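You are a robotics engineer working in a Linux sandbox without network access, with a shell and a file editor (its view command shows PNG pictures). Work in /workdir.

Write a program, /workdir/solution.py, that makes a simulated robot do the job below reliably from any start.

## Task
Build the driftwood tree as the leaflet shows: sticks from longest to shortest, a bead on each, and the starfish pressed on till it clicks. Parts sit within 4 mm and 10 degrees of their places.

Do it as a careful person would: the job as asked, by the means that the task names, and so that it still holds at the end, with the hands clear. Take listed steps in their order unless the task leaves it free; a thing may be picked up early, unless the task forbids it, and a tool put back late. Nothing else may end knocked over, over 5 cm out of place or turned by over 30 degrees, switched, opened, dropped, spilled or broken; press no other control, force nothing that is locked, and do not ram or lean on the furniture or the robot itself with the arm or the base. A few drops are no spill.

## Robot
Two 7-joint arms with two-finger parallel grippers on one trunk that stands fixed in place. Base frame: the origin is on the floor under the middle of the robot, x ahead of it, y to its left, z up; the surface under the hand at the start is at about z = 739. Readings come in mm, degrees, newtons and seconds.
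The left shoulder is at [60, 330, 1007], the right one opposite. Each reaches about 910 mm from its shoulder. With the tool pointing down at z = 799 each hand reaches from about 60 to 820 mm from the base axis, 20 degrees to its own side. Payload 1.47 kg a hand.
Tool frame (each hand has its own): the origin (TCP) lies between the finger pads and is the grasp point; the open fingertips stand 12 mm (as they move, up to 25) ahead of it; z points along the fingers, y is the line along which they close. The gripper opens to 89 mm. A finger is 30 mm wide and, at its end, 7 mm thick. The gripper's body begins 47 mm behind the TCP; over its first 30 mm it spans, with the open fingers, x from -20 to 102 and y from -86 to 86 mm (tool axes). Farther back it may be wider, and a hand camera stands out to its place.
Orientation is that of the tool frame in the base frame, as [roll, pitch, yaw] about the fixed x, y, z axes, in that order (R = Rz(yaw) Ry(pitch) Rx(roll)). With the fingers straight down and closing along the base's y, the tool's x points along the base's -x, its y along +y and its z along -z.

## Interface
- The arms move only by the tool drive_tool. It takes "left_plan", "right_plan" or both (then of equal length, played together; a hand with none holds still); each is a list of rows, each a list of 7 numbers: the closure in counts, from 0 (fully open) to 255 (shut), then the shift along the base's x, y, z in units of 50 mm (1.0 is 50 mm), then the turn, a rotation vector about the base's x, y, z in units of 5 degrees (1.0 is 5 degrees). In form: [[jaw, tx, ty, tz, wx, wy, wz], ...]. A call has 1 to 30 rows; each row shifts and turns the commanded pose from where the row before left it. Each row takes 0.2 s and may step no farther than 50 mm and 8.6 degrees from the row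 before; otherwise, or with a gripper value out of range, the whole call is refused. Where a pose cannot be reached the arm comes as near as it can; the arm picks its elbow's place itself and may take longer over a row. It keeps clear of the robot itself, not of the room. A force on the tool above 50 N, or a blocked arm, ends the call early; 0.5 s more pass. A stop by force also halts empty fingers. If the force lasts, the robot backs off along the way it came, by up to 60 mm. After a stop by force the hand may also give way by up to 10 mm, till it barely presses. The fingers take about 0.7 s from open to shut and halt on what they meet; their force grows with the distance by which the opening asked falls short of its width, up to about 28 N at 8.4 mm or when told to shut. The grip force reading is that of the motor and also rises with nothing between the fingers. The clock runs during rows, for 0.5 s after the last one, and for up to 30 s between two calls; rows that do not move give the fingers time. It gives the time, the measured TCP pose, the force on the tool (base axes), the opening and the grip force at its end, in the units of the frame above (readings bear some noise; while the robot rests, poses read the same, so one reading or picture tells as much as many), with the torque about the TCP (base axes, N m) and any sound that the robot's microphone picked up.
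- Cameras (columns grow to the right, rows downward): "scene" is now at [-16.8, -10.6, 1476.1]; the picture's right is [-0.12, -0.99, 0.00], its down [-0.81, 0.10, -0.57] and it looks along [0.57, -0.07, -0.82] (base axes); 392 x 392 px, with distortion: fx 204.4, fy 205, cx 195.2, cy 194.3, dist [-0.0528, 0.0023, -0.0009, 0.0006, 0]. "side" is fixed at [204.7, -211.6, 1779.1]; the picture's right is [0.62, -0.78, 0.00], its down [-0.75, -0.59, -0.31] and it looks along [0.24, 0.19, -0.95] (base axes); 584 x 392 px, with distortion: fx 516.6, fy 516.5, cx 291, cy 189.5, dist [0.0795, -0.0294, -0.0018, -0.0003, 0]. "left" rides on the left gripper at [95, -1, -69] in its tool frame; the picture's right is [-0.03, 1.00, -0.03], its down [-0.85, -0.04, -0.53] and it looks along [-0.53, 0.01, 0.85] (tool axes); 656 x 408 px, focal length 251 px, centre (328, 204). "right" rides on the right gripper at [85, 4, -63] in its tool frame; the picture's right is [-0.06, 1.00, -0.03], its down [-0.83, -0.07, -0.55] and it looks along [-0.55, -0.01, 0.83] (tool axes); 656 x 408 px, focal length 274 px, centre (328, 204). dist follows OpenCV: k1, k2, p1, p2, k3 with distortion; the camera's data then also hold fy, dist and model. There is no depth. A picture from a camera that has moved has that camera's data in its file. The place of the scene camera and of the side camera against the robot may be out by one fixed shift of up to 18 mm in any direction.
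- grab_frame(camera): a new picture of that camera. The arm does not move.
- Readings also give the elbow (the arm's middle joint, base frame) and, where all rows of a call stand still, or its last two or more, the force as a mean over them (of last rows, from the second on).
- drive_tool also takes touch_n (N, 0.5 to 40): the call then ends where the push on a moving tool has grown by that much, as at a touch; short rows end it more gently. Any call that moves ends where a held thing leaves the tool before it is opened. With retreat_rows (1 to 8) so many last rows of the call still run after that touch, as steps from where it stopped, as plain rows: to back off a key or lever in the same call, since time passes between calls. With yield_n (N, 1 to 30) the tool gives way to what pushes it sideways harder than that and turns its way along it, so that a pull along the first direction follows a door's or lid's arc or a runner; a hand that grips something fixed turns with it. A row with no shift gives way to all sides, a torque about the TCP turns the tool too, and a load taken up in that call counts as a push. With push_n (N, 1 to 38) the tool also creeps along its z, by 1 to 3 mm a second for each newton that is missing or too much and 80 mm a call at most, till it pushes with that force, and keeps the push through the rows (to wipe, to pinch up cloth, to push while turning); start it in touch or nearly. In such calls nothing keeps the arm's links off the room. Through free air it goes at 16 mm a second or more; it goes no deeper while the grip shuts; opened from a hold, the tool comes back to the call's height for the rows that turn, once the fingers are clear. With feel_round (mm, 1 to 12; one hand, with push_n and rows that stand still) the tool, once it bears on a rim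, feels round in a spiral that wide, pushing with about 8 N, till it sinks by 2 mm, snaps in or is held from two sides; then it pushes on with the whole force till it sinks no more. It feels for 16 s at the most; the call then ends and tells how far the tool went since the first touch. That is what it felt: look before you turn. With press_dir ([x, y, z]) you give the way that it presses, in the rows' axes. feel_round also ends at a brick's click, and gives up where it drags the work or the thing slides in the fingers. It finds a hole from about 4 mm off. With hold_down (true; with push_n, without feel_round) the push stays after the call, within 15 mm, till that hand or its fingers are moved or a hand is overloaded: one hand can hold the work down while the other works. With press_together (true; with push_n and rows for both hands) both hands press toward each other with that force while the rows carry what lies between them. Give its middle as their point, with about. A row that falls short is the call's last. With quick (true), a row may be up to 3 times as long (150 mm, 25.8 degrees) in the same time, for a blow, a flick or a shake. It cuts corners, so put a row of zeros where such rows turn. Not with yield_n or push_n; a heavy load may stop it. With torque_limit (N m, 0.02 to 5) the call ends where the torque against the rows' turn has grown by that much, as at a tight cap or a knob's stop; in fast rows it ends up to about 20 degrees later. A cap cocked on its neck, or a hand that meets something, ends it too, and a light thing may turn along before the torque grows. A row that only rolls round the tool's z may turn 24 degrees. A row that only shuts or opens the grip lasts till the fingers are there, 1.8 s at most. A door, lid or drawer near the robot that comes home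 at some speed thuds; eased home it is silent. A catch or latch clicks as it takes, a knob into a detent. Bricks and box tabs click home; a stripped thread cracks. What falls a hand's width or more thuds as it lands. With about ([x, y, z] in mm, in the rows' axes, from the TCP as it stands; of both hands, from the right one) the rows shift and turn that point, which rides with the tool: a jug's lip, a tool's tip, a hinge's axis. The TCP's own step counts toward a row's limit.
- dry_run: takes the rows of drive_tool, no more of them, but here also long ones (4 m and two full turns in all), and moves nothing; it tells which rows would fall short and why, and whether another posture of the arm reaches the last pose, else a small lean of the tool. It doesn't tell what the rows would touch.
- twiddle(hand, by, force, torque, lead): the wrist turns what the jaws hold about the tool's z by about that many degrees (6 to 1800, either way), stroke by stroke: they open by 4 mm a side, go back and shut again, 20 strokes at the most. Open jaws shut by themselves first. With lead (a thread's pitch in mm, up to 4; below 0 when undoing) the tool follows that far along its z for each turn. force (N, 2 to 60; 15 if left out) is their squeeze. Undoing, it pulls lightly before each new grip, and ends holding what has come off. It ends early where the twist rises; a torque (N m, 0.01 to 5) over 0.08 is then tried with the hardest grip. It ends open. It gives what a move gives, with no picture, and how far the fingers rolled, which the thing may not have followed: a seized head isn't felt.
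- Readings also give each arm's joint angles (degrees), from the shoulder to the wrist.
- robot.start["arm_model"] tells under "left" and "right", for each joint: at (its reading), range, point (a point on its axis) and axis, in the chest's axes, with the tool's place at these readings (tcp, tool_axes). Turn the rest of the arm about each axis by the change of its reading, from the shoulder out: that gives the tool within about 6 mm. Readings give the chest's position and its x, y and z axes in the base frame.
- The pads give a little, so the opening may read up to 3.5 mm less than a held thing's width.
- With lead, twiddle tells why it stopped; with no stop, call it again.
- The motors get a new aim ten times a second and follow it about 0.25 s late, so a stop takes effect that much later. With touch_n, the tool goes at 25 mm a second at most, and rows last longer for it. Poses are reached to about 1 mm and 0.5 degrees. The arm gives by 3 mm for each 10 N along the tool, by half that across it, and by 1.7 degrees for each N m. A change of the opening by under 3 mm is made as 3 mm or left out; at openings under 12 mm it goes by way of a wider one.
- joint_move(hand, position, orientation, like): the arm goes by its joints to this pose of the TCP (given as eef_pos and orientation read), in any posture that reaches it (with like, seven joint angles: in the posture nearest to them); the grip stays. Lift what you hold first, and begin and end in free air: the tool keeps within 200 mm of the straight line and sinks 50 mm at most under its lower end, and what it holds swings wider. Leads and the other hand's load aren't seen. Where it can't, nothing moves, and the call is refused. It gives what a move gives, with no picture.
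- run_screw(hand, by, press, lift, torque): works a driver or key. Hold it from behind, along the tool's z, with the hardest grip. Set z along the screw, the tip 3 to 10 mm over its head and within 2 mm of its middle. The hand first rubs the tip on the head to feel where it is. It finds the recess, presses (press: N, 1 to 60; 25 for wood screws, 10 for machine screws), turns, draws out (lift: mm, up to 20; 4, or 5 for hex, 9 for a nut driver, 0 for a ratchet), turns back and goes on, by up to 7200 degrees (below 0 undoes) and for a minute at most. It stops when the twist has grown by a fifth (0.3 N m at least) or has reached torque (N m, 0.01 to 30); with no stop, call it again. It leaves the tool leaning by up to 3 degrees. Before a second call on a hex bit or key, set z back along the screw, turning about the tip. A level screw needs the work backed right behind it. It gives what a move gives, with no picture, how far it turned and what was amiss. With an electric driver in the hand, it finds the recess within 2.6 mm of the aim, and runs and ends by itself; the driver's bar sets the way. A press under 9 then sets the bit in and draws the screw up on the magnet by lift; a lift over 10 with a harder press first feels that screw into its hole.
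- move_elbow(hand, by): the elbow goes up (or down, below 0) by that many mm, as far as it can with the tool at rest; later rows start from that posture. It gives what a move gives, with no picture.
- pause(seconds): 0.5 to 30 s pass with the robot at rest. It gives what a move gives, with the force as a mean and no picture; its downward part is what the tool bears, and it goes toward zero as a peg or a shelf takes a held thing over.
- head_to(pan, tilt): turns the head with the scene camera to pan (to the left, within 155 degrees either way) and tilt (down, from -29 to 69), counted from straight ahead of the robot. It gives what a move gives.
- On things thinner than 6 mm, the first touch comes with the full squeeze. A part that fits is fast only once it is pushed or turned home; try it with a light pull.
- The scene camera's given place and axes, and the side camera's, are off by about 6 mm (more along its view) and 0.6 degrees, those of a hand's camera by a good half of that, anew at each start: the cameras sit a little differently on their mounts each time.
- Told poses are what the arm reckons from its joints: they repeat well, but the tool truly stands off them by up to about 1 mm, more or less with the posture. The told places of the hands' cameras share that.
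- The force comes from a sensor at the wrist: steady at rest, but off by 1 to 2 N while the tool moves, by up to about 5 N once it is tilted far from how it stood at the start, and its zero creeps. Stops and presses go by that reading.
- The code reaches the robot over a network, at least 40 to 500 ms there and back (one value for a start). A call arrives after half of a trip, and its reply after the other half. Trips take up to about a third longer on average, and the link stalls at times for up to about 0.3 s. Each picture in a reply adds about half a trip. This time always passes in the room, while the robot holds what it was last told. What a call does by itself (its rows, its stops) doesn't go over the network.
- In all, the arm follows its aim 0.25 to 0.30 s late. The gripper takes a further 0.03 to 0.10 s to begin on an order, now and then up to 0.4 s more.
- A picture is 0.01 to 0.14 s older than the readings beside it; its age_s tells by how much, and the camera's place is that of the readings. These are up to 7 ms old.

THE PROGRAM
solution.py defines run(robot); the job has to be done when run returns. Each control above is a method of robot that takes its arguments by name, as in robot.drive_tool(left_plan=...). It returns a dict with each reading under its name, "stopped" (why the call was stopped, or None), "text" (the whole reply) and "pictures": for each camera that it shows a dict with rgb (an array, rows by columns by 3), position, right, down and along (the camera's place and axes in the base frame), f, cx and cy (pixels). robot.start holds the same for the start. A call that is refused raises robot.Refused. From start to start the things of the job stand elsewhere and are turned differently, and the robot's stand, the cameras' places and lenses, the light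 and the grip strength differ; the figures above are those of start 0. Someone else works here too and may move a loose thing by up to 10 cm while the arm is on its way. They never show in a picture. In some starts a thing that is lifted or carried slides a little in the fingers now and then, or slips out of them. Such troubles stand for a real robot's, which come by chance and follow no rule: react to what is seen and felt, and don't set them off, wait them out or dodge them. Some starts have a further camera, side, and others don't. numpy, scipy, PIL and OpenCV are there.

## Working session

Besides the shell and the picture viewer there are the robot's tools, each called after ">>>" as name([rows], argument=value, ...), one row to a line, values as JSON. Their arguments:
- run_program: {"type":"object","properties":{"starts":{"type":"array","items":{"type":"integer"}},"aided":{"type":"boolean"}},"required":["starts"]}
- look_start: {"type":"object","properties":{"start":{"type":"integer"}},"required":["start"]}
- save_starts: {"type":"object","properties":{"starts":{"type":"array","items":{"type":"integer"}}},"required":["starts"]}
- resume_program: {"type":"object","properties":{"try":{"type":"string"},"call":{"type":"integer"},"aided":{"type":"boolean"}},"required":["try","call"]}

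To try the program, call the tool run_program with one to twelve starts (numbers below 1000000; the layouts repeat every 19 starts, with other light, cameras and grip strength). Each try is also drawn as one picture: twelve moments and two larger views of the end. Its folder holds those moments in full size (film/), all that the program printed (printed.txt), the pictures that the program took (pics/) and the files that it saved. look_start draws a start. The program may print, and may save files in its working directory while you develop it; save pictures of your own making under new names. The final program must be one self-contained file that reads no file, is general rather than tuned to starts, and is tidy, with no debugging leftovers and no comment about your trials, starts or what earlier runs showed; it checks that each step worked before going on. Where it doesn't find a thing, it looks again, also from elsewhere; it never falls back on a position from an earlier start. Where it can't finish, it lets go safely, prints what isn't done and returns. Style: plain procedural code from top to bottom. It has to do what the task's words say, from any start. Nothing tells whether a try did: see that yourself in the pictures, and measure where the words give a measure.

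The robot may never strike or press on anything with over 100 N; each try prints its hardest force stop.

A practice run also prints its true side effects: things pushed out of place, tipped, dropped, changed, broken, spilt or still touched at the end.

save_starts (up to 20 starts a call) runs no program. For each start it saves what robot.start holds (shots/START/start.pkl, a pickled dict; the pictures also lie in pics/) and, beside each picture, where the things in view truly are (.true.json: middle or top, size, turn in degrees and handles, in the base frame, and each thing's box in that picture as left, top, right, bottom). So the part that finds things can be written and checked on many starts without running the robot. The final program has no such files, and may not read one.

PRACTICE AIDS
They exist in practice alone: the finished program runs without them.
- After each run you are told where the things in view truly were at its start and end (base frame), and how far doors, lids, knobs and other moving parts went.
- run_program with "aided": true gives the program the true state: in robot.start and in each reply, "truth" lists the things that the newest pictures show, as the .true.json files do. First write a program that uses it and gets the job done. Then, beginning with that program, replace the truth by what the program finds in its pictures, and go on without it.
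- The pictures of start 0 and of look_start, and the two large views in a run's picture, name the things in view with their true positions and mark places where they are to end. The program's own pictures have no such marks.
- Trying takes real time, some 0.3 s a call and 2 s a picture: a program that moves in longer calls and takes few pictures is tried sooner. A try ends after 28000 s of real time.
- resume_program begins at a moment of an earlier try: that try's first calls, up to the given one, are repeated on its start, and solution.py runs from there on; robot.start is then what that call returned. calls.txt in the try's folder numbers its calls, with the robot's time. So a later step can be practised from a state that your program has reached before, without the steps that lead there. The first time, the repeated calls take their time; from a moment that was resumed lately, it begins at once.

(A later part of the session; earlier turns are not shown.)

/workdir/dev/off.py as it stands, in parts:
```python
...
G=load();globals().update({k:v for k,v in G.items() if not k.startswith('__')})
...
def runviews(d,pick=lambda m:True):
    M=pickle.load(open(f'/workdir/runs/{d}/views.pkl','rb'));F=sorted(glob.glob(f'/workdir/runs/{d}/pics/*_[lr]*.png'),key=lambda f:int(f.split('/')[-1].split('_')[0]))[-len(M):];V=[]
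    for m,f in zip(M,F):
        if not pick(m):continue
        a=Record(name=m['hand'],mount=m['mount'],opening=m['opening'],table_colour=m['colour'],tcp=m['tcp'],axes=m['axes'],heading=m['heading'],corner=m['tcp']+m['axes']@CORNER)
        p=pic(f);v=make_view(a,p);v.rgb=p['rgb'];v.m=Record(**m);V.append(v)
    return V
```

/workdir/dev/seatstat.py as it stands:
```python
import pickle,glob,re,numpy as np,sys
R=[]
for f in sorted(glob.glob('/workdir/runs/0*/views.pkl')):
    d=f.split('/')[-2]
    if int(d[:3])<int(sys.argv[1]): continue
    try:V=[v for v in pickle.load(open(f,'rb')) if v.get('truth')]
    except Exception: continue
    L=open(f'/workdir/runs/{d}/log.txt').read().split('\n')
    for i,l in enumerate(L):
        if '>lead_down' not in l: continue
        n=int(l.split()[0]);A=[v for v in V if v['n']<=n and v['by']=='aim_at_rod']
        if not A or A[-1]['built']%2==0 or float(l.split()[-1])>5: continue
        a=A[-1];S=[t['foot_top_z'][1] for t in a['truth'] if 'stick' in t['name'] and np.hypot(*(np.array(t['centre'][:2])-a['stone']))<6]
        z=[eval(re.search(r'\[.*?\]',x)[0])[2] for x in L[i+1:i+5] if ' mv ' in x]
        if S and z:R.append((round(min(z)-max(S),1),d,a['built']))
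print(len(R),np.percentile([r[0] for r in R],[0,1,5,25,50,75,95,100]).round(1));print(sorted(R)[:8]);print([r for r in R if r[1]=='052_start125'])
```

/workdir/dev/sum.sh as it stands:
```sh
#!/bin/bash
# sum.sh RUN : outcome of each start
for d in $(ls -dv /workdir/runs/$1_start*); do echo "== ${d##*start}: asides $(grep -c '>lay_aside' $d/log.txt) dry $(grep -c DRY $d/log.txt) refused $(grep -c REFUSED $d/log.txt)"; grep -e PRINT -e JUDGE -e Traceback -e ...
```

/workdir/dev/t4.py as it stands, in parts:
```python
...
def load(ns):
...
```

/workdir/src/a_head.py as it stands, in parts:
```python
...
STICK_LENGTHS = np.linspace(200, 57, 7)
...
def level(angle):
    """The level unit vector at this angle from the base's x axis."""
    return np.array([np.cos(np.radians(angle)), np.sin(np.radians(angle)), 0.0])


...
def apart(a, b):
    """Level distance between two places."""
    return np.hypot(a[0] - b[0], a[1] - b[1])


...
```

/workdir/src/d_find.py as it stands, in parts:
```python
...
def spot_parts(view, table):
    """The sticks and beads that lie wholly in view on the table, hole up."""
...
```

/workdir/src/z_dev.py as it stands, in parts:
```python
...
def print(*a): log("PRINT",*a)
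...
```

```bash
cd /workdir && dev/sum.sh 055 | grep -v "END real\|tree is built"; python dev/turnstat.py 55 | head -8 | cut -c1-150; python dev/seatstat.py 55 | head -1; python dev/starstat.py | grep ^05[3-5] | cut -c1-105
```

```text
== 302: asides 3 dry 0 refused 0
163 269 Setback: the arm fell short of a pose.
601 918 JUDGE 0:+2/z+0 1:+1/z+0 2:+2/z-1 3:+3/z-1 4:+2/z-1 5:+2/z-1 6:+1/z-1 7:+1/z+1 loose ()
== 303: asides 1 dry 0 refused 1
539 870 JUDGE 0:+1/z+0 1:+0/z+0 2:+1/z+0 3:+1/z+0 4:+0/z+0 5:+1/z+0 6:+0/z+0 7:+1/z+0 loose ()
== 304: asides 5 dry 0 refused 0
396 702 Setback: the fingers are empty.
403 711   is_on_tree -> False 
406 714 Setback: the next part is not in sight.
683 1152 JUDGE 0:-1/z+0 1:+0/z-1 2:+0/z+0 3:-2/z-1 4:-1/z-1 T180 5:-1/z-1 6:-2/z-1 7:-1/z+0 loose ()
396 702     mv r [364.1, 73.8, 937.5] 95'heard': 'thud
== 305: asides 3 dry 0 refused 0
580 1054 JUDGE 0:+1/z+0 1:+0/z+0 2:+0/z+1 3:+0/z+0 4:-1/z+1 5:+0/z+0 6:-1/z+1 7:+0/z+1 loose ()
== 306: asides 1 dry 0 refused 0
544 990 JUDGE 0:+3/z+0 1:+2/z+0 2:+3/z+0 3:+2/z-1 4:+2/z+0 5:+3/z+0 6:+2/z+0 7:+3/z+1 loose ()
== 307: asides 7 dry 1 refused 0
138 249 Setback: the fingers are empty.
145 258   is_on_tree -> False 
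149 266 Setback: the next part is not in sight.
205 366 Setback: the next part is not in sight.
446 800 Setback: the fingers are empty.
453 809   is_on_tree -> False 
456 814 Setback: the next part is not in sight.
513 916 Setback: the next part is not in sight.
850 1469 JUDGE 0:+2/z+0 1:+2/z+0 T180 2:+2/z+1 3:+1/z+0 4:+0/z+1 5:+0/z+1 6:+0/z+2 7:+0/z+1 loose ()
446 800     mv l [480.0, 221.5, 976.1] -61'heard': 'thud
== 308: asides 3 dry 1 refused 0
575 1091 JUDGE 0:+0/z+0 1:+0/z+0 2:+0/z+0 3:+0/z+0 4:-1/z+0 5:-1/z+0 6:-1/z+0 7:+0/z+1 loose ()
== 309: asides 4 dry 0 refused 0
101 159 Setback: the fingers are empty.
609 920 JUDGE 0:+0/z+0 1:+0/z-1 2:+1/z-1 3:+0/z-1 4:+0/z-2 5:+0/z-2 6:+0/z-2 7:+0/z+1 loose ()
== 310: asides 4 dry 2 refused 2
197 336 Setback: the arm fell short of a pose.
199 341 Setback: the arm fell short of a pose.
202 344 Setback: the arm fell short of a pose.
204 345 Setback: the arm fell short of a pose.
205 347 Setback: the arm fell short of a pose.
212 357   is_on_tree -> False 
657 1015 JUDGE 0:-10/z+0 1:-4/z-1 2:-1/z+0 T180 3:-1/z+0 4:-1/z-1 5:-1/z-1 6:-1/z-1 7:-1/z+1 loose ()
206 348     mv l [500.2, 156.8, 1030.4] -68'heard': 'thud
== 311: asides 4 dry 0 refused 0
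357 686 Setback: the fingers are empty.
624 1129 JUDGE 0:+0/z-1 1:+0/z-2 2:+0/z-2 3:+0/z-2 4:+0/z-3 5:+0/z-3 6:-1/z-4 7:+1/z+1 loose ()
== 312: asides 4 dry 0 refused 0
252 445 Setback: the fingers are empty.
607 1028 JUDGE 0:+0/z+0 1:+0/z-1 2:+1/z+0 3:+1/z+0 4:+0/z+0 5:+0/z+0 6:+0/z+0 7:+0/z+1 loose ()
== 313: asides 8 dry 0 refused 0
251 445 Setback: the fingers are empty.
272 480 Setback: the fingers are empty.
795 1294 JUDGE 0:+0/z+0 1:+0/z-1 2:+0/z-2 T180 3:-1/z-2 4:-1/z-2 5:+0/z-3 6:-1/z-3 7:+2/z+0 loose ()
beads 84 [76  8] gh [0.  0.8 1.5]
sticks 72 [67  5] gh [0.1 0.8 3.2]
[(-179, 39, -1), (-119, 39, 0), (-102, 40, 0), (-100, 39, 0), (-81, 40, 0), (-9, 55, 1), (-8, 40, 0), (45, 56, 0), (69, 40, 0), (70, 39, 0), (101, 39,
84 [1.7 1.9 2.1 2.8 3.4 4.  5.5 6.6]
053_start125 lean 36 true -1.7 z1.0 tilt 0 est [ 0.4 -0.7] m 0.82 dyaw -0.4 onrod -1.3 F 0.0 n 7 mount [ 
053_start127 lean 36 true -2.8 z-1.3 tilt 1 est [-2.9 -2.4] m 0.81 dyaw 0.4 onrod -2.9 F -0.4 n 6 mount [
054_start125 lean 36 true -1.6 z0.7 tilt 0 est [0.7 1. ] m 0.83 dyaw -1.0 onrod -0.2 F 0.2 n 6 mount [ 3.
054_start127 lean 36 true -1.7 z-1.8 tilt 0 est [-1.1 -0.9] m 0.79 dyaw 0.4 onrod -1.8 F -2.7 n 6 mount [
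055_start302 lean 36 true -0.6 z-0.1 tilt 0 est [0.3 0.8] m 0.81 dyaw 0.2 onrod -0.1 F -1.8 n 6 mount [ 3
055_start303 lean 36 true -0.8 z0.1 tilt 1 est [-0.2  0. ] m 0.81 dyaw 0.2 onrod -1.0 F -0.2 n 6 mount [-
055_start304 lean 36 true -1.3 z-0.1 tilt 0 est [-1.8 -0.5] m 0.81 dyaw -1.3 onrod -2.1 F -0.6 n 6 mount 
055_start305 lean 36 true 0.2 z0.4 tilt 0 est [0.6 0.4] m 0.83 dyaw -0.3 onrod -0.5 F -0.1 n 6 mount [ 1.
055_start306 lean 36 true -1.3 z-1.3 tilt 0 est [-0.2  0.2] m 0.81 dyaw 0.9 onrod -1.0 F -0.3 n 7 mount [
055_start307 lean 36 true -1.1 z-2.3 tilt 0 est [0.1 0.4] m 0.81 dyaw 0.7 onrod -0.7 F 0.3 n 6 mount [-0.
055_start308 lean 36 true -1.6 z-0.2 tilt 0 est [-0.8 -0.5] m 0.84 dyaw 0.8 onrod -1.6 F 0.5 n 6 mount [ 
055_start309 lean 36 true -1.5 z-1.5 tilt 3 est [ 0.  -0.2] m 0.82 dyaw 0.4 onrod -2.8 F 2.9 n 7 mount [-
055_start310 lean 36 true -1.2 z-1.6 tilt 0 est [-0.1  0.2] m 0.77 dyaw 0.2 onrod -0.8 F 0.1 n 6 mount [ 
055_start311 lean 36 true -0.6 z0.2 tilt 1 est [1.6 0.6] m 0.77 dyaw 0.2 onrod 0.5 F 0.0 n 7 mount [-1.8 
055_start312 lean 36 true -2.1 z-3.4 tilt 0 est [-0.3  1. ] m 0.80 dyaw 0.1 onrod -1.1 F -0.5 n 7 mount [
055_start313 lean 36 true -2.8 z-3.2 tilt 0 est [-2.8 -1.7] m 0.86 dyaw -2.5 onrod -1.9 F 0.3 n 17 mount 
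```

```bash
cd /workdir; awk '$1>=178 && $1<=213' runs/055_start310/log.txt | grep -v " rest " | sed -E 's/  +/ /g; s/,//g; s/warm=[^ ]* green=[^ ]* //' | cut -c1-330; awk '$1>=158 && $1<=166' runs/055_start302/log.txt | grep -v " rest " | sed -E 's/  +/ /g; s/,//g' | cut -c1-260
```

```text
178 302 mv l [482.2 2.3 841.3] -45 F (0.8 1.6 -0.2) w 37.2 (153 -41 -111 151 17 -48 -49) el 1213 
179 304 mv l [482.7 1.8 1058.1] -45 F (1.0 2.2 0.3) w 37.2 (51 -19 -7 142 42 -1 -45) el 1301 
180 309 mv l [518.2 239.8 1059.6] -116 F (1.6 -0.3 0.1) w 37.2 (-25 20 15 84 41 109 -122) el 1263 
181 309 >add_to_tree {arm=left part={xy=[518.3 239.5] yaw=63.88 kind=stick colour=wood stray=False number=2} grip={cost=3.74 pose=[518.3 239.5 737.6 -116.1 57.1] short=0.0 opening=38.38 lift=0.0} end={cost=1.31 pose=[483.0 0.7 831.9 38.6 57.1] short=0.0 opening=40.38 lift=0.0} cost=5.06}
182 311 mv l [518.6 239.2 818.1] -116 F (1.6 -0.4 0.8) w 44.3 (-22 36 14 99 36 84 -141) el 1213 
184 312 truth ((stone tre (483.0 0.0 860.0) -122.0 0) (driftwood (519.0 239.0 744.0) 63.0 0))
184 312 check_from_above -> None 
186 315 mv l [517.6 239.2 803.2] -116 F (1.3 -0.2 0.2) w 38.4 (-22 37 14 100 35 83 -142) el 1208 
188 319 mv l [517.2 239.0 747.2] -116 F (1.4 -0.4 0.5) w 38.4 (-21 44 13 99 35 78 -144) el 1181 
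189 322 mv l [518.1 239.2 735.4] -116 F (1.4 -0.1 0.8) w 38.4 (-21 46 13 98 34 77 -145) el 1174 stopped in row 11 (left hand): the force on the tool changed by as muc 
190 322 mv l [517.1 239.1 736.4] -116 F (1.1 -0.2 0.3) w 38.4 (-21 45 13 98 34 77 -145) el 1175 
191 324 mv l [517.2 239.0 736.6] -116 F (1.4 -0.4 0.6) w 23.5 (-21 45 13 98 34 77 -145) el 1175 
192 325 mv l [517.7 238.8 761.4] -116 F (1.3 -0.4 -0.3) w 23.5 (-22 42 14 99 35 79 -144) el 1188 
193 328 mv l [518.5 239.6 1019.4] -116 F (1.5 -0.3 0.2) w 23.5 (-26 21 17 89 39 104 -126) el 1261 
194 333 mv l [439.6 14.7 1011.5] 38 F (0.0 2.1 0.5) w 23.5 (63 38 3 74 123 -89 -62) el 1204 
196 334 truth ((stone tre (483.0 0.0 860.0) -122.0 0) (driftwood (439.0 13.0 1018.0) -141.0 0))
197 336 mv l [474.6 -29.2 1011.8] 39 F (0.2 1.9 0.4) w 23.5 (67 63 -23 27 143 -95 -87) el 1093 {'left hand out of reach approached as far as the arm can': 'row 2 (row 2: joint 6 at its end (1 is at the shoulder); short by 21.0 mm and 0.0 degrees)'}
197 336 PRINT Setback: the arm fell short of a pose.
197 336 >make_safe 
198 338 mv l [474.4 -27.4 1018.6] 39 F (0.1 1.7 0.3) w 23.5 (67 63 -23 26 144 -95 -88) el 1094 
199 341 mv l [504.7 154.5 1018.6] -67 F (1.0 1.3 -0.2) w 23.5 (138 -105 -40 117 94 -83 -176) el 967 {'left hand out of reach approached as far as the arm can': 'row 14 (row 14: joint 7 at its end (1 is at the shoulder); short by 4.0 mm and 2.0 degrees)'}
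199 341 PRINT Setback: the arm fell short of a pose.
199 341 >make_safe 
200 342 mv l [504.3 155.4 1060.4] -67 F (0.8 0.7 -0.3) w 23.5 (137 -96 -40 112 100 -81 -175) el 1015 
200 342 REFUSED joint_move (522.82 250.54 1085.58) (-10.94 -15 0 125 0 7.8 -126.94) it found no way there; nothing moved
201 342 DRY {'left hand would fall short': 'row 1 2 (row 1: joint 7 at its end (1 is at the shoulder); short by 43.0 mm and 23.0 degrees; another posture of the arm reaches the last pose)'}
202 344 mv l [503.2 157.0 1060.8] -69 F (0.7 0.9 -0.2) w 23.5 (149 -104 -29 111 91 -94 -175) el 976 {'left hand out of reach approached as far as the arm can': 'row 1 (row 1: joint 6 7 at its end (1 is at the shoulder); short by 11.0 mm and 6.0 degrees)'}
202 344 PRINT Setback: the arm fell short of a pose.
202 344 >make_safe 
202 344 REFUSED joint_move (522.82 250.54 1085.58) (-10.94 -15 0 125 0 7.8 -126.94) it found no way there; nothing moved
203 344 DRY {'left hand would fall short': 'row 1 2 (row 1: joint 6 7 at its end (1 is at the shoulder); short by 44.0 mm and 24.0 degrees; another posture of the arm reaches the last pose)'}
204 345 mv l [502.3 156.8 1060.8] -69 F (1.0 1.2 -0.1) w 23.5 (149 -104 -29 112 91 -94 -175) el 976 {'left hand out of reach approached as far as the arm can': 'row 1 (row 1: joint 6 7 at its end (1 is at the shoulder); short by 15.0 mm and 8.0 degrees)'}
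204 345 PRINT Setback: the arm fell short of a pose.
204 345 >make_safe 
205 347 mv l [500.1 156.8 1030.3] -68 F (1.1 0.8 0.1) w 23.5 (148 -110 -30 116 89 -94 -175) el 949 {'left hand out of reach approached as far as the arm can': 'row 1 (row 1: joint 6 7 at its end (1 is at the shoulder); short by 11.0 mm and 0.0 degrees)'}
205 347 PRINT Setback: the arm fell short of a pose.
205 347 >make_safe 
206 348 mv l [500.2 156.8 1030.4] -68 F (0.8 0.8 0.3) w 31.5 (148 -110 -30 116 89 -94 -175) el 949 {'heard': 'thud'}
207 349 mv l [500.8 156.5 1050.9] -68 F (1.0 0.9 0.6) w 31.5 (147 -105 -31 113 92 -92 -174) el 974 
208 350 mv l [500.5 156.4 1058.5] -68 F (0.5 0.8 0.0) w 31.5 (143 -100 -35 112 96 -87 -175) el 993 
209 355 mv l [396.2 25.2 1060.0] -30 F (0.3 0.6 0.0) w 31.5 (41 -27 3 135 -9 41 20) el 1291 
210 356 mv l [396.3 25.4 1060.1] -30 F (0.3 0.8 0.0) w 88.8 (41 -27 3 135 -9 41 20) el 1291 
212 357 truth ((stone tre (483.0 0.0 860.0) -122.0 0))
212 357 is_on_tree -> False 
213 361 mv l [364.7 195.3 1059.4] -120 F (0.5 -0.4 0.2) w 88.8 (40 -26 -23 122 11 87 -101) el 1290 
159 262 mv r [316.2 89.5 812.5] 90 F (-0.2 -0.3 -0.9) w 39.0 (160 -20 -110 141 116 21 -159) el 1275 
161 264 mv r [317.5 89.5 813.3] 90 F (-0.2 -0.4 -0.9) w 39.0 (160 -20 -110 141 115 21 -158) el 1275 
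162 267 mv r [316.9 89.8 756.4] 90 F (-0.2 -0.3 -0.9) w 39.0 (173 -30 -126 137 124 23 -175) el 1244 
163 269 mv r [317.5 88.6 747.6] 89 F (-0.3 -0.2 -0.7) w 39.0 (175 -31 -128 137 123 24 -175) el 1241 {'right hand out of reach approached as far as the arm can': 'row 9 (row 9: joint 1 7 at its end (1 is at the shoulder); short by 3.0 mm and 0.0 degrees)'}
163 269 PRINT Setback: the arm fell short of a pose.
163 269 >make_safe 
164 272 mv r [317.6 88.6 1044.2] 90 F (-0.1 -0.5 -1.0) w 39.0 (158 44 -129 138 92 74 -96) el 1241 
165 273 mv r [318.1 89.0 1084.0] 90 F (0.0 -0.6 -0.8) w 39.0 (154 47 -131 134 90 80 -91) el 1232 
166 277 mv r [300.1 55.2 1084.4] 60 F (-0.3 -0.3 -0.9) w 39.0 (56 -28 0 132 2 43 -3) el 1290 
```

```bash
cd /workdir && python - <<'E'
import json,glob,collections
C=collections.Counter();ex=None
for f in glob.glob('shots/*/pics/*scene.true.json'):
    T=json.load(open(f));T=T if isinstance(T,list) else [v for v in T.values() if isinstance(v,list)][0]
    for t in T:
        if 'stick' in t['name'] or 'bead' in t['name']: C[t['name'],t.get('tilt')]+=1;ex=t if 'drift' in t['name'] else ex
print(C,ex)
E
```

```text
Counter({('driftwood stick', 0): 1148, ('sea glass bead', 0): 1148}) {'name': 'driftwood stick', 'centre': [287.0, -175.0, 756.0], 'size': [60.0, 28.0, 17.0], 'yaw': 119.0, 'tilt': 0, 'foot_top_z': [747.0, 765.0], 'box': [229, 223, 241, 233]}
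```

```bash
cd /workdir && cat > dev/bendstat.py <<'E'
import sys;sys.path.insert(0,'/workdir/dev')
from off import *
import collections
_o=G['outline']
def outline2(points):
    r=_o(points);ax=level(r.yaw)[:2];u=(points-r.xy)@ax/(r.length/2);v=(points-r.xy)@[-ax[1],ax[0]]
    r.poly=np.polyfit(u,v,3);r.skew=(u**3).mean();return r
G['outline']=outline2
R=[]
for d in sys.argv[1:]:
    for v in runviews(d,lambda m:m['by'] in('look_wide',) and m['truth'] and m['n']>30):
        for p in spot_parts(v,v.m.table):
            T=[t for t in v.m.truth if 'stick' in t['name'] and apart(t['centre'],p.xy)<6 and t['centre'][2]<v.m.table+15]
            if p.kind=='stick' and T:
                t=T[0];k=abs(STICK_LENGTHS*v.m.scale-t['size'][0]).argmin();s=np.sign(np.cos(np.radians(p.yaw-t['yaw'])))
                R.append((k,t['tilt'],p.slant,p.poly[0],p.poly[1]*s,p.skew*s*100))
R=np.array(R)
for k in range(7):
    for tilt in (0,180):
        for lo,hi in((0,.35),(.35,1)):
            Q=R[(R[:,0]==k)&(abs(R[:,1]-tilt)<20)&(R[:,2]>=lo)&(R[:,2]<hi)]
            if len(Q):print(k,tilt,'slant<%.2f'%hi,len(Q),'S %.2f sd %.2f [%.2f %.2f]'%(Q[:,3].mean(),Q[:,3].std(),Q[:,3].min(),Q[:,3].max()),'C %.2f sd %.2f'%(Q[:,4].mean(),Q[:,4].std()),'skew %.2f sd %.2f'%(Q[:,5].mean(),Q[:,5].std()))
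E
python dev/bendstat.py $(cd runs; ls -d 055_*)
```

```text
0 0 slant<0.35 6 S 4.66 sd 0.29 [4.33 5.16] C 0.18 sd 0.20 skew -0.14 sd 0.09
0 0 slant<1.00 12 S 4.39 sd 0.44 [3.47 5.11] C 0.21 sd 0.36 skew -0.16 sd 0.26
1 0 slant<0.35 6 S -3.75 sd 0.22 [-4.05 -3.43] C -0.09 sd 0.19 skew 0.03 sd 0.07
1 0 slant<1.00 9 S -3.79 sd 0.81 [-5.13 -2.69] C 0.03 sd 0.52 skew 0.11 sd 0.15
1 180 slant<0.35 1 S 4.04 sd 0.00 [4.04 4.04] C -0.46 sd 0.00 skew 0.67 sd 0.00
2 0 slant<0.35 15 S 3.34 sd 0.33 [2.84 3.94] C -0.18 sd 0.23 skew 0.07 sd 0.24
2 0 slant<1.00 22 S 3.38 sd 0.97 [0.32 6.06] C 0.36 sd 0.55 skew -0.07 sd 0.50
2 180 slant<0.35 2 S -3.97 sd 0.04 [-4.02 -3.93] C 0.10 sd 0.16 skew -0.56 sd 0.04
3 0 slant<0.35 19 S -3.08 sd 0.54 [-4.47 -2.21] C -0.16 sd 0.29 skew 0.24 sd 0.22
3 0 slant<1.00 32 S -2.71 sd 1.00 [-4.81 -0.96] C -0.20 sd 0.40 skew 0.09 sd 0.33
4 0 slant<0.35 22 S 5.89 sd 0.60 [4.95 7.28] C -0.16 sd 0.26 skew -0.27 sd 0.25
4 0 slant<1.00 31 S 6.17 sd 1.03 [3.92 8.61] C -0.15 sd 0.40 skew -0.23 sd 0.27
4 180 slant<0.35 1 S -5.94 sd 0.00 [-5.94 -5.94] C -0.25 sd 0.00 skew -0.32 sd 0.00
5 0 slant<0.35 34 S -5.76 sd 0.50 [-6.95 -4.69] C 0.32 sd 0.32 skew -0.04 sd 0.16
5 0 slant<1.00 26 S -5.58 sd 1.29 [-9.10 -2.49] C 0.15 sd 0.30 skew -0.04 sd 0.16
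6 0 slant<0.35 40 S 4.59 sd 0.83 [3.29 6.11] C 0.01 sd 0.41 skew -0.43 sd 0.26
6 0 slant<1.00 43 S 4.27 sd 1.49 [1.60 9.04] C 0.05 sd 0.45 skew -0.29 sd 0.16
```

```bash
cd /workdir && sed -n '/^def ways_to_tree/,$p' src/e_plan.py; sed -n '/^def strain/,/^def stances/p' src/e_plan.py
```

```text
def ways_to_tree(world, part, ends, maps):
    """The ways to take a part from where it lies to the tree in one grip."""
    return [Record(arm=arm, part=part, grip=grip, end=end, laid=None, cost=grip.cost + end.cost + 0.3 * arm.parked)
            for arm, lean, stands in ends if stands
            for grip in grips(world, arm, part, lean, maps)[:5:2] for end in stands[:2]]


def righting_grips(world, arm, star, maps):
    """The ways to grip a fallen starfish by the tips of its legs, its socket pointing ahead."""
    return grips(world, arm, star, RIGHTING_LEAN, maps, -STAR_TOES * world.scale - 1.5, [star.yaw + 180])


def loose_grips(world, arm, part, maps):
    """The ways to grip a part only to lay it elsewhere: with any lean, and a stick also off its middle."""
    if part.kind == "fallen star":
        return cheapest(grip for lean, middle in PAD_MIDDLE.items() for turn, way in ((0, 1), (180, -1)) for grip in
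                        grips(world, arm, part, lean, maps, middle + way * STAR_TOES * world.scale,
                              [part.yaw + turn + other_arm for other_arm in (0, 144, -144)]))
    found, shares = [], [0, 0.15, 0.3] + [0.5 - 8 / part.length] * part.stray if part.kind == "stick" else [0]
    for lean, middle in PAD_MIDDLE.items():
        for share in shares:
            for grip in grips(world, arm, part, lean, maps, middle + share * part.length)[:2]:
                grip.cost += abs(30 - lean) / 40 + 3 * share
                found.append(grip)
    return cheapest(found)


def layings(world, arm, part, grip, laid, maps):
    """The ways to stand when a part that was taken with this grip is laid down, or a fallen starfish stood up."""
    if laid.kind == part.kind:
        headings = [grip.pose[3] + laid.yaw - part.yaw] if part.kind == "fallen star" else None
        return grips(world, arm, laid, grip.pose[4], maps, grip.short, headings)
    lean = RIGHTING_LEAN - 90
    foot = star_centre(world, part.xy, part.kind) - STAR_CENTRE * world.scale * level(part.yaw)
    ahead, _, above = attitude(0, lean) @ attitude(*grip.pose[3:]).T @ (foot - grip.pose[:3])
    place = at(laid.xy, world.table - above)
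    return stances(world, arm, STAR_SPAN + 4, place, (laid.yaw + 90, laid.yaw - 90), lean, maps, ahead)


def may_be_on_side(part):
    return part.stray and part.kind in ("stick", "bead")


def tipping_poses(world, part, pose, roll):
    """For a part laid on its side from this pose: the pose at its top, that one rolled, and then drawn off."""
    top = raised(pose, pose[2] + WIDTH[part.kind] * world.scale / 2)
    rolled = np.r_[raised(top, top[2] + 2.5), roll]
    return [top, rolled, rolled + np.r_[25 * level(pose[3] - 90 * np.sign(roll)) + 17 * UP, 0, 0, 0]]


def tipping_rolls(world, way, maps):
    """The rolls, of one to each side, for which there is room where the way lays its part down; easiest first."""
    def rolled(roll):
        return tipping_poses(world, way.part, way.end.pose, roll)[1]

    def is_clear(roll):
        return not lift_needed(world, way.arm, rolled(roll), WIDTH[way.part.kind], [maps[2], maps[8], maps[30]])

    rolls = sorted((TIPPING_ROLL, -TIPPING_ROLL), key=lambda roll: strain(way.arm, rolled(roll)))
    return [roll for roll in rolls if 0 <= way.end.pose[4] <= 30 and strain(way.arm, rolled(roll)) < 3
            and is_clear(roll) and is_clear(roll / 2)]


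def free_places(world, part, maps, away_from=None):
    """The part as it would lie at each free place of the table, the handiest places first."""
    spots = np.vstack([part.xy, np.mgrid[300:700:20, -360:400:20].reshape(2, -1).T])
    reach = np.linspace(-0.5, 0.5, 15)[:, None] * (part.length - 20 if part.kind != "bead" else 0)
    yaws = {"bead": [0], "fallen star": range(0, 360, 30)}.get(part.kind, range(0, 180, 15))
    free = world.table_top & (maps[30] == 0)
    if away_from:
        free &= ~part_footprint(world, away_from, ELBOW_ROOM)
    for xy in sorted(spots, key=lambda xy: apart(xy, part.xy) + 1.5 * apart(xy, (470, 0))):
        for yaw in yaws:
            if on_map(free, xy + reach * level(yaw)[:2]).all():
                yield changed(part, xy=xy, yaw=yaw, stray=part.kind == "fallen star", match=0)


def ways_aside(world, part, built, away_from=None):
    """The ways to lay a part down elsewhere, so that it can go on a tree of so many parts in one grip, or
    else be stood up. The worse the best one found, the longer the search goes on."""
    def for_both(find, thing, maps):
        return [(arm, grip) for arm in world.arms.values() for grip in find(world, arm, thing, maps)[:3]]

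    now, then = obstacles(world, world.built, [part]), obstacles(world, built, [part])
    starts = for_both(righting_grips, part, now) if part.kind == "fallen star" else []
    starts = [(arm, grip) for arm, grip in starts if grip.cost < 5]
    afterward = changed(part, kind="star") if starts else part
    starts, ends, ways = starts or for_both(loose_grips, part, now), placings(world, part, built), []
    for laid in free_places(world, afterward, then, away_from) if starts else ():
        if laid.stray:
            onwards = [grip for _, grip in for_both(righting_grips, laid, then)]
        else:
            onwards = ways_to_tree(world, laid, ends, then)
        for onward in cheapest(onwards, 1):
            cost = DETOUR_COST + onward.cost + apart(laid.xy, part.xy) / 300
            options = [Record(arm=arm, part=part, grip=grip, end=end, laid=laid, cost=cost + grip.cost + end.cost)
                       for arm, grip in starts for end in layings(world, arm, part, grip, laid, now)[:1]]
            for way in options:
                way.cost += DETOUR_COST * (may_be_on_side(part) and not tipping_rolls(world, way, now))
            ways += cheapest(options, 2)
        if len(ways) > 30 * max(1, min((way.cost - way.grip.cost - DETOUR_COST for way in ways), default=0)):
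            break
    return ways


def lift_along(world, way, poses, margins, loaded=True):
    """By how much a path would have to be raised for the hand, and the way's part in it, to clear everything."""
    maps = obstacles(world, world.built, [way.part])
    lifts = []
    for pose in np.vstack([np.linspace(start, goal, 20) for start, goal in zip(poses, poses[1:])]):
        load = footprint((pose[:3] + way.grip.short * level(pose[3]))[:2], pose[3], way.part.length, WIDTH["stick"])
        lifts += [world.table + loaded * maps[margins[0]][load].max(initial=0) - pose[2],
                  lift_needed(world, way.arm, pose, way.grip.opening, [maps[margin] for margin in margins])]
    return max(lifts)


def passage_height(world, way):
    """How high the corner has to go to carry the part over to its new place."""
    if not way.laid:
        return carry_height(world)
    poses = [way.grip.pose, way.end.pose]
    return min(max(pose[2] for pose in poses) + lift_along(world, way, poses, (30, 30, 30)) + 25, carry_height(world))


def rod_tip(world):
    """Where the last few sightings put the rod's tip."""
    return np.median(world.tips[-5:], 0)


def aiming_poses(world, heading, lean):
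    """Poses to both sides of the rod's tip, from which the camera sees it past the held part."""
    middle = rod_tip(world) + (38 if world.built == STAR_TURN else 28) * UP - 25 * level(heading)
    return [np.r_[middle + side * level(heading + 90), heading, lean] for side in (38, -38)]


def approach(world, ways):
    """Brings a hand over its part for the best of these ways that the arm can follow, and gives that way.
    Ways like one that it cannot follow count as worse."""
    def cost(way):
        return way.cost + sum(bad_record(dead_ends, way.arm, stance.pose) for stance in (way.grip, way.end))

    dead_ends = []
    for _ in range(min(len(ways), 12)):
        way = min((way for way in ways if not any(way is bad for bad in dead_ends)), key=cost)
        arm, grip, end, high = way.arm, way.grip.pose, way.end.pose, passage_height(world, way)
        hover = raised(grip, grip[2] + HOVER)
        descent = way_up(arm, hover, swing_height(world))[::-1] + [hover]
        carrying = [over(arm, end, high)] if way.laid else aiming_poses(world, *end[3:])
        path = [hover, raised(grip, grip[2] - 12), over(arm, grip, high), *carrying, raised(end, end[2] - 10)]
        if lift_along(world, way, descent, (0, 0, 4), not way.part.stray) <= 0:
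            make_room_for(world, arm)
            if swing_to(world, arm, descent[0]) and can_reach(arm, path):
                return way
        dead_ends.append(way)
        world.failed.append(way)
    return None


def strain(arm, pose):
    """How awkward a pose is for the arm; infinite where it is plainly out of reach."""
    wrist = wrist_of(pose)
    span = np.hypot(apart(wrist, arm.shoulder), 170)
    twist = abs(wrap(pose[3] - bearing(wrist - arm.shoulder)))
    if span < 250 or too_far(arm, pose) or twist > 150 or wrist[0] < 110:
        return np.inf
    return ((span - 470) / 170) ** 4 + (twist / 90) ** 2 + (max(0, 260 - wrist[0]) / 100) ** 2


def passing_lean(arm):
    """The least lean at which the rod passes in front of the hand's camera."""
    out, back = arm.eye[0] - CORNER[0], CORNER[2] - arm.eye[2]
    return min(np.degrees(np.arctan2(out, back) + np.arcsin(17.5 / np.hypot(out, back))), 58.5)


def leans_for(world, arm, built):
    """The leans with which the next part can be led down to its seat."""
    if built == STAR_TURN:
        return [36, 46]
    bare_rod = ROD_HEIGHT * world.scale - seat_height(world, built)
    return [passing_lean(arm), 40] if bare_rod < 115 else [passing_lean(arm)]


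def grip_height(world, part):
    """How high over the table the fingertips' corner is when it grips this part."""
    return star_foot(world, part.xy) + STAR_GRIP_HEIGHT if part.kind == "star" else GRIP_HEIGHT


def cheapest(options, count=None):
    return sorted(options, key=lambda option: option.cost)[:count]


def headings_along(part, yaw):
    return range(0, 360, 15) if part.kind == "bead" else (yaw, yaw + 180)


def bad_record(ways, arm, pose):
    """What it adds to the cost of a pose that it was part of these ways, which failed."""
    return sum(2 for way in ways for stance in (way.grip, way.end)
               if way.arm is arm and abs(stance.pose - pose).max() < 12)


def stances(world, arm, width, place, headings, lean, maps, short=0.0, most_lift=0.0):
```

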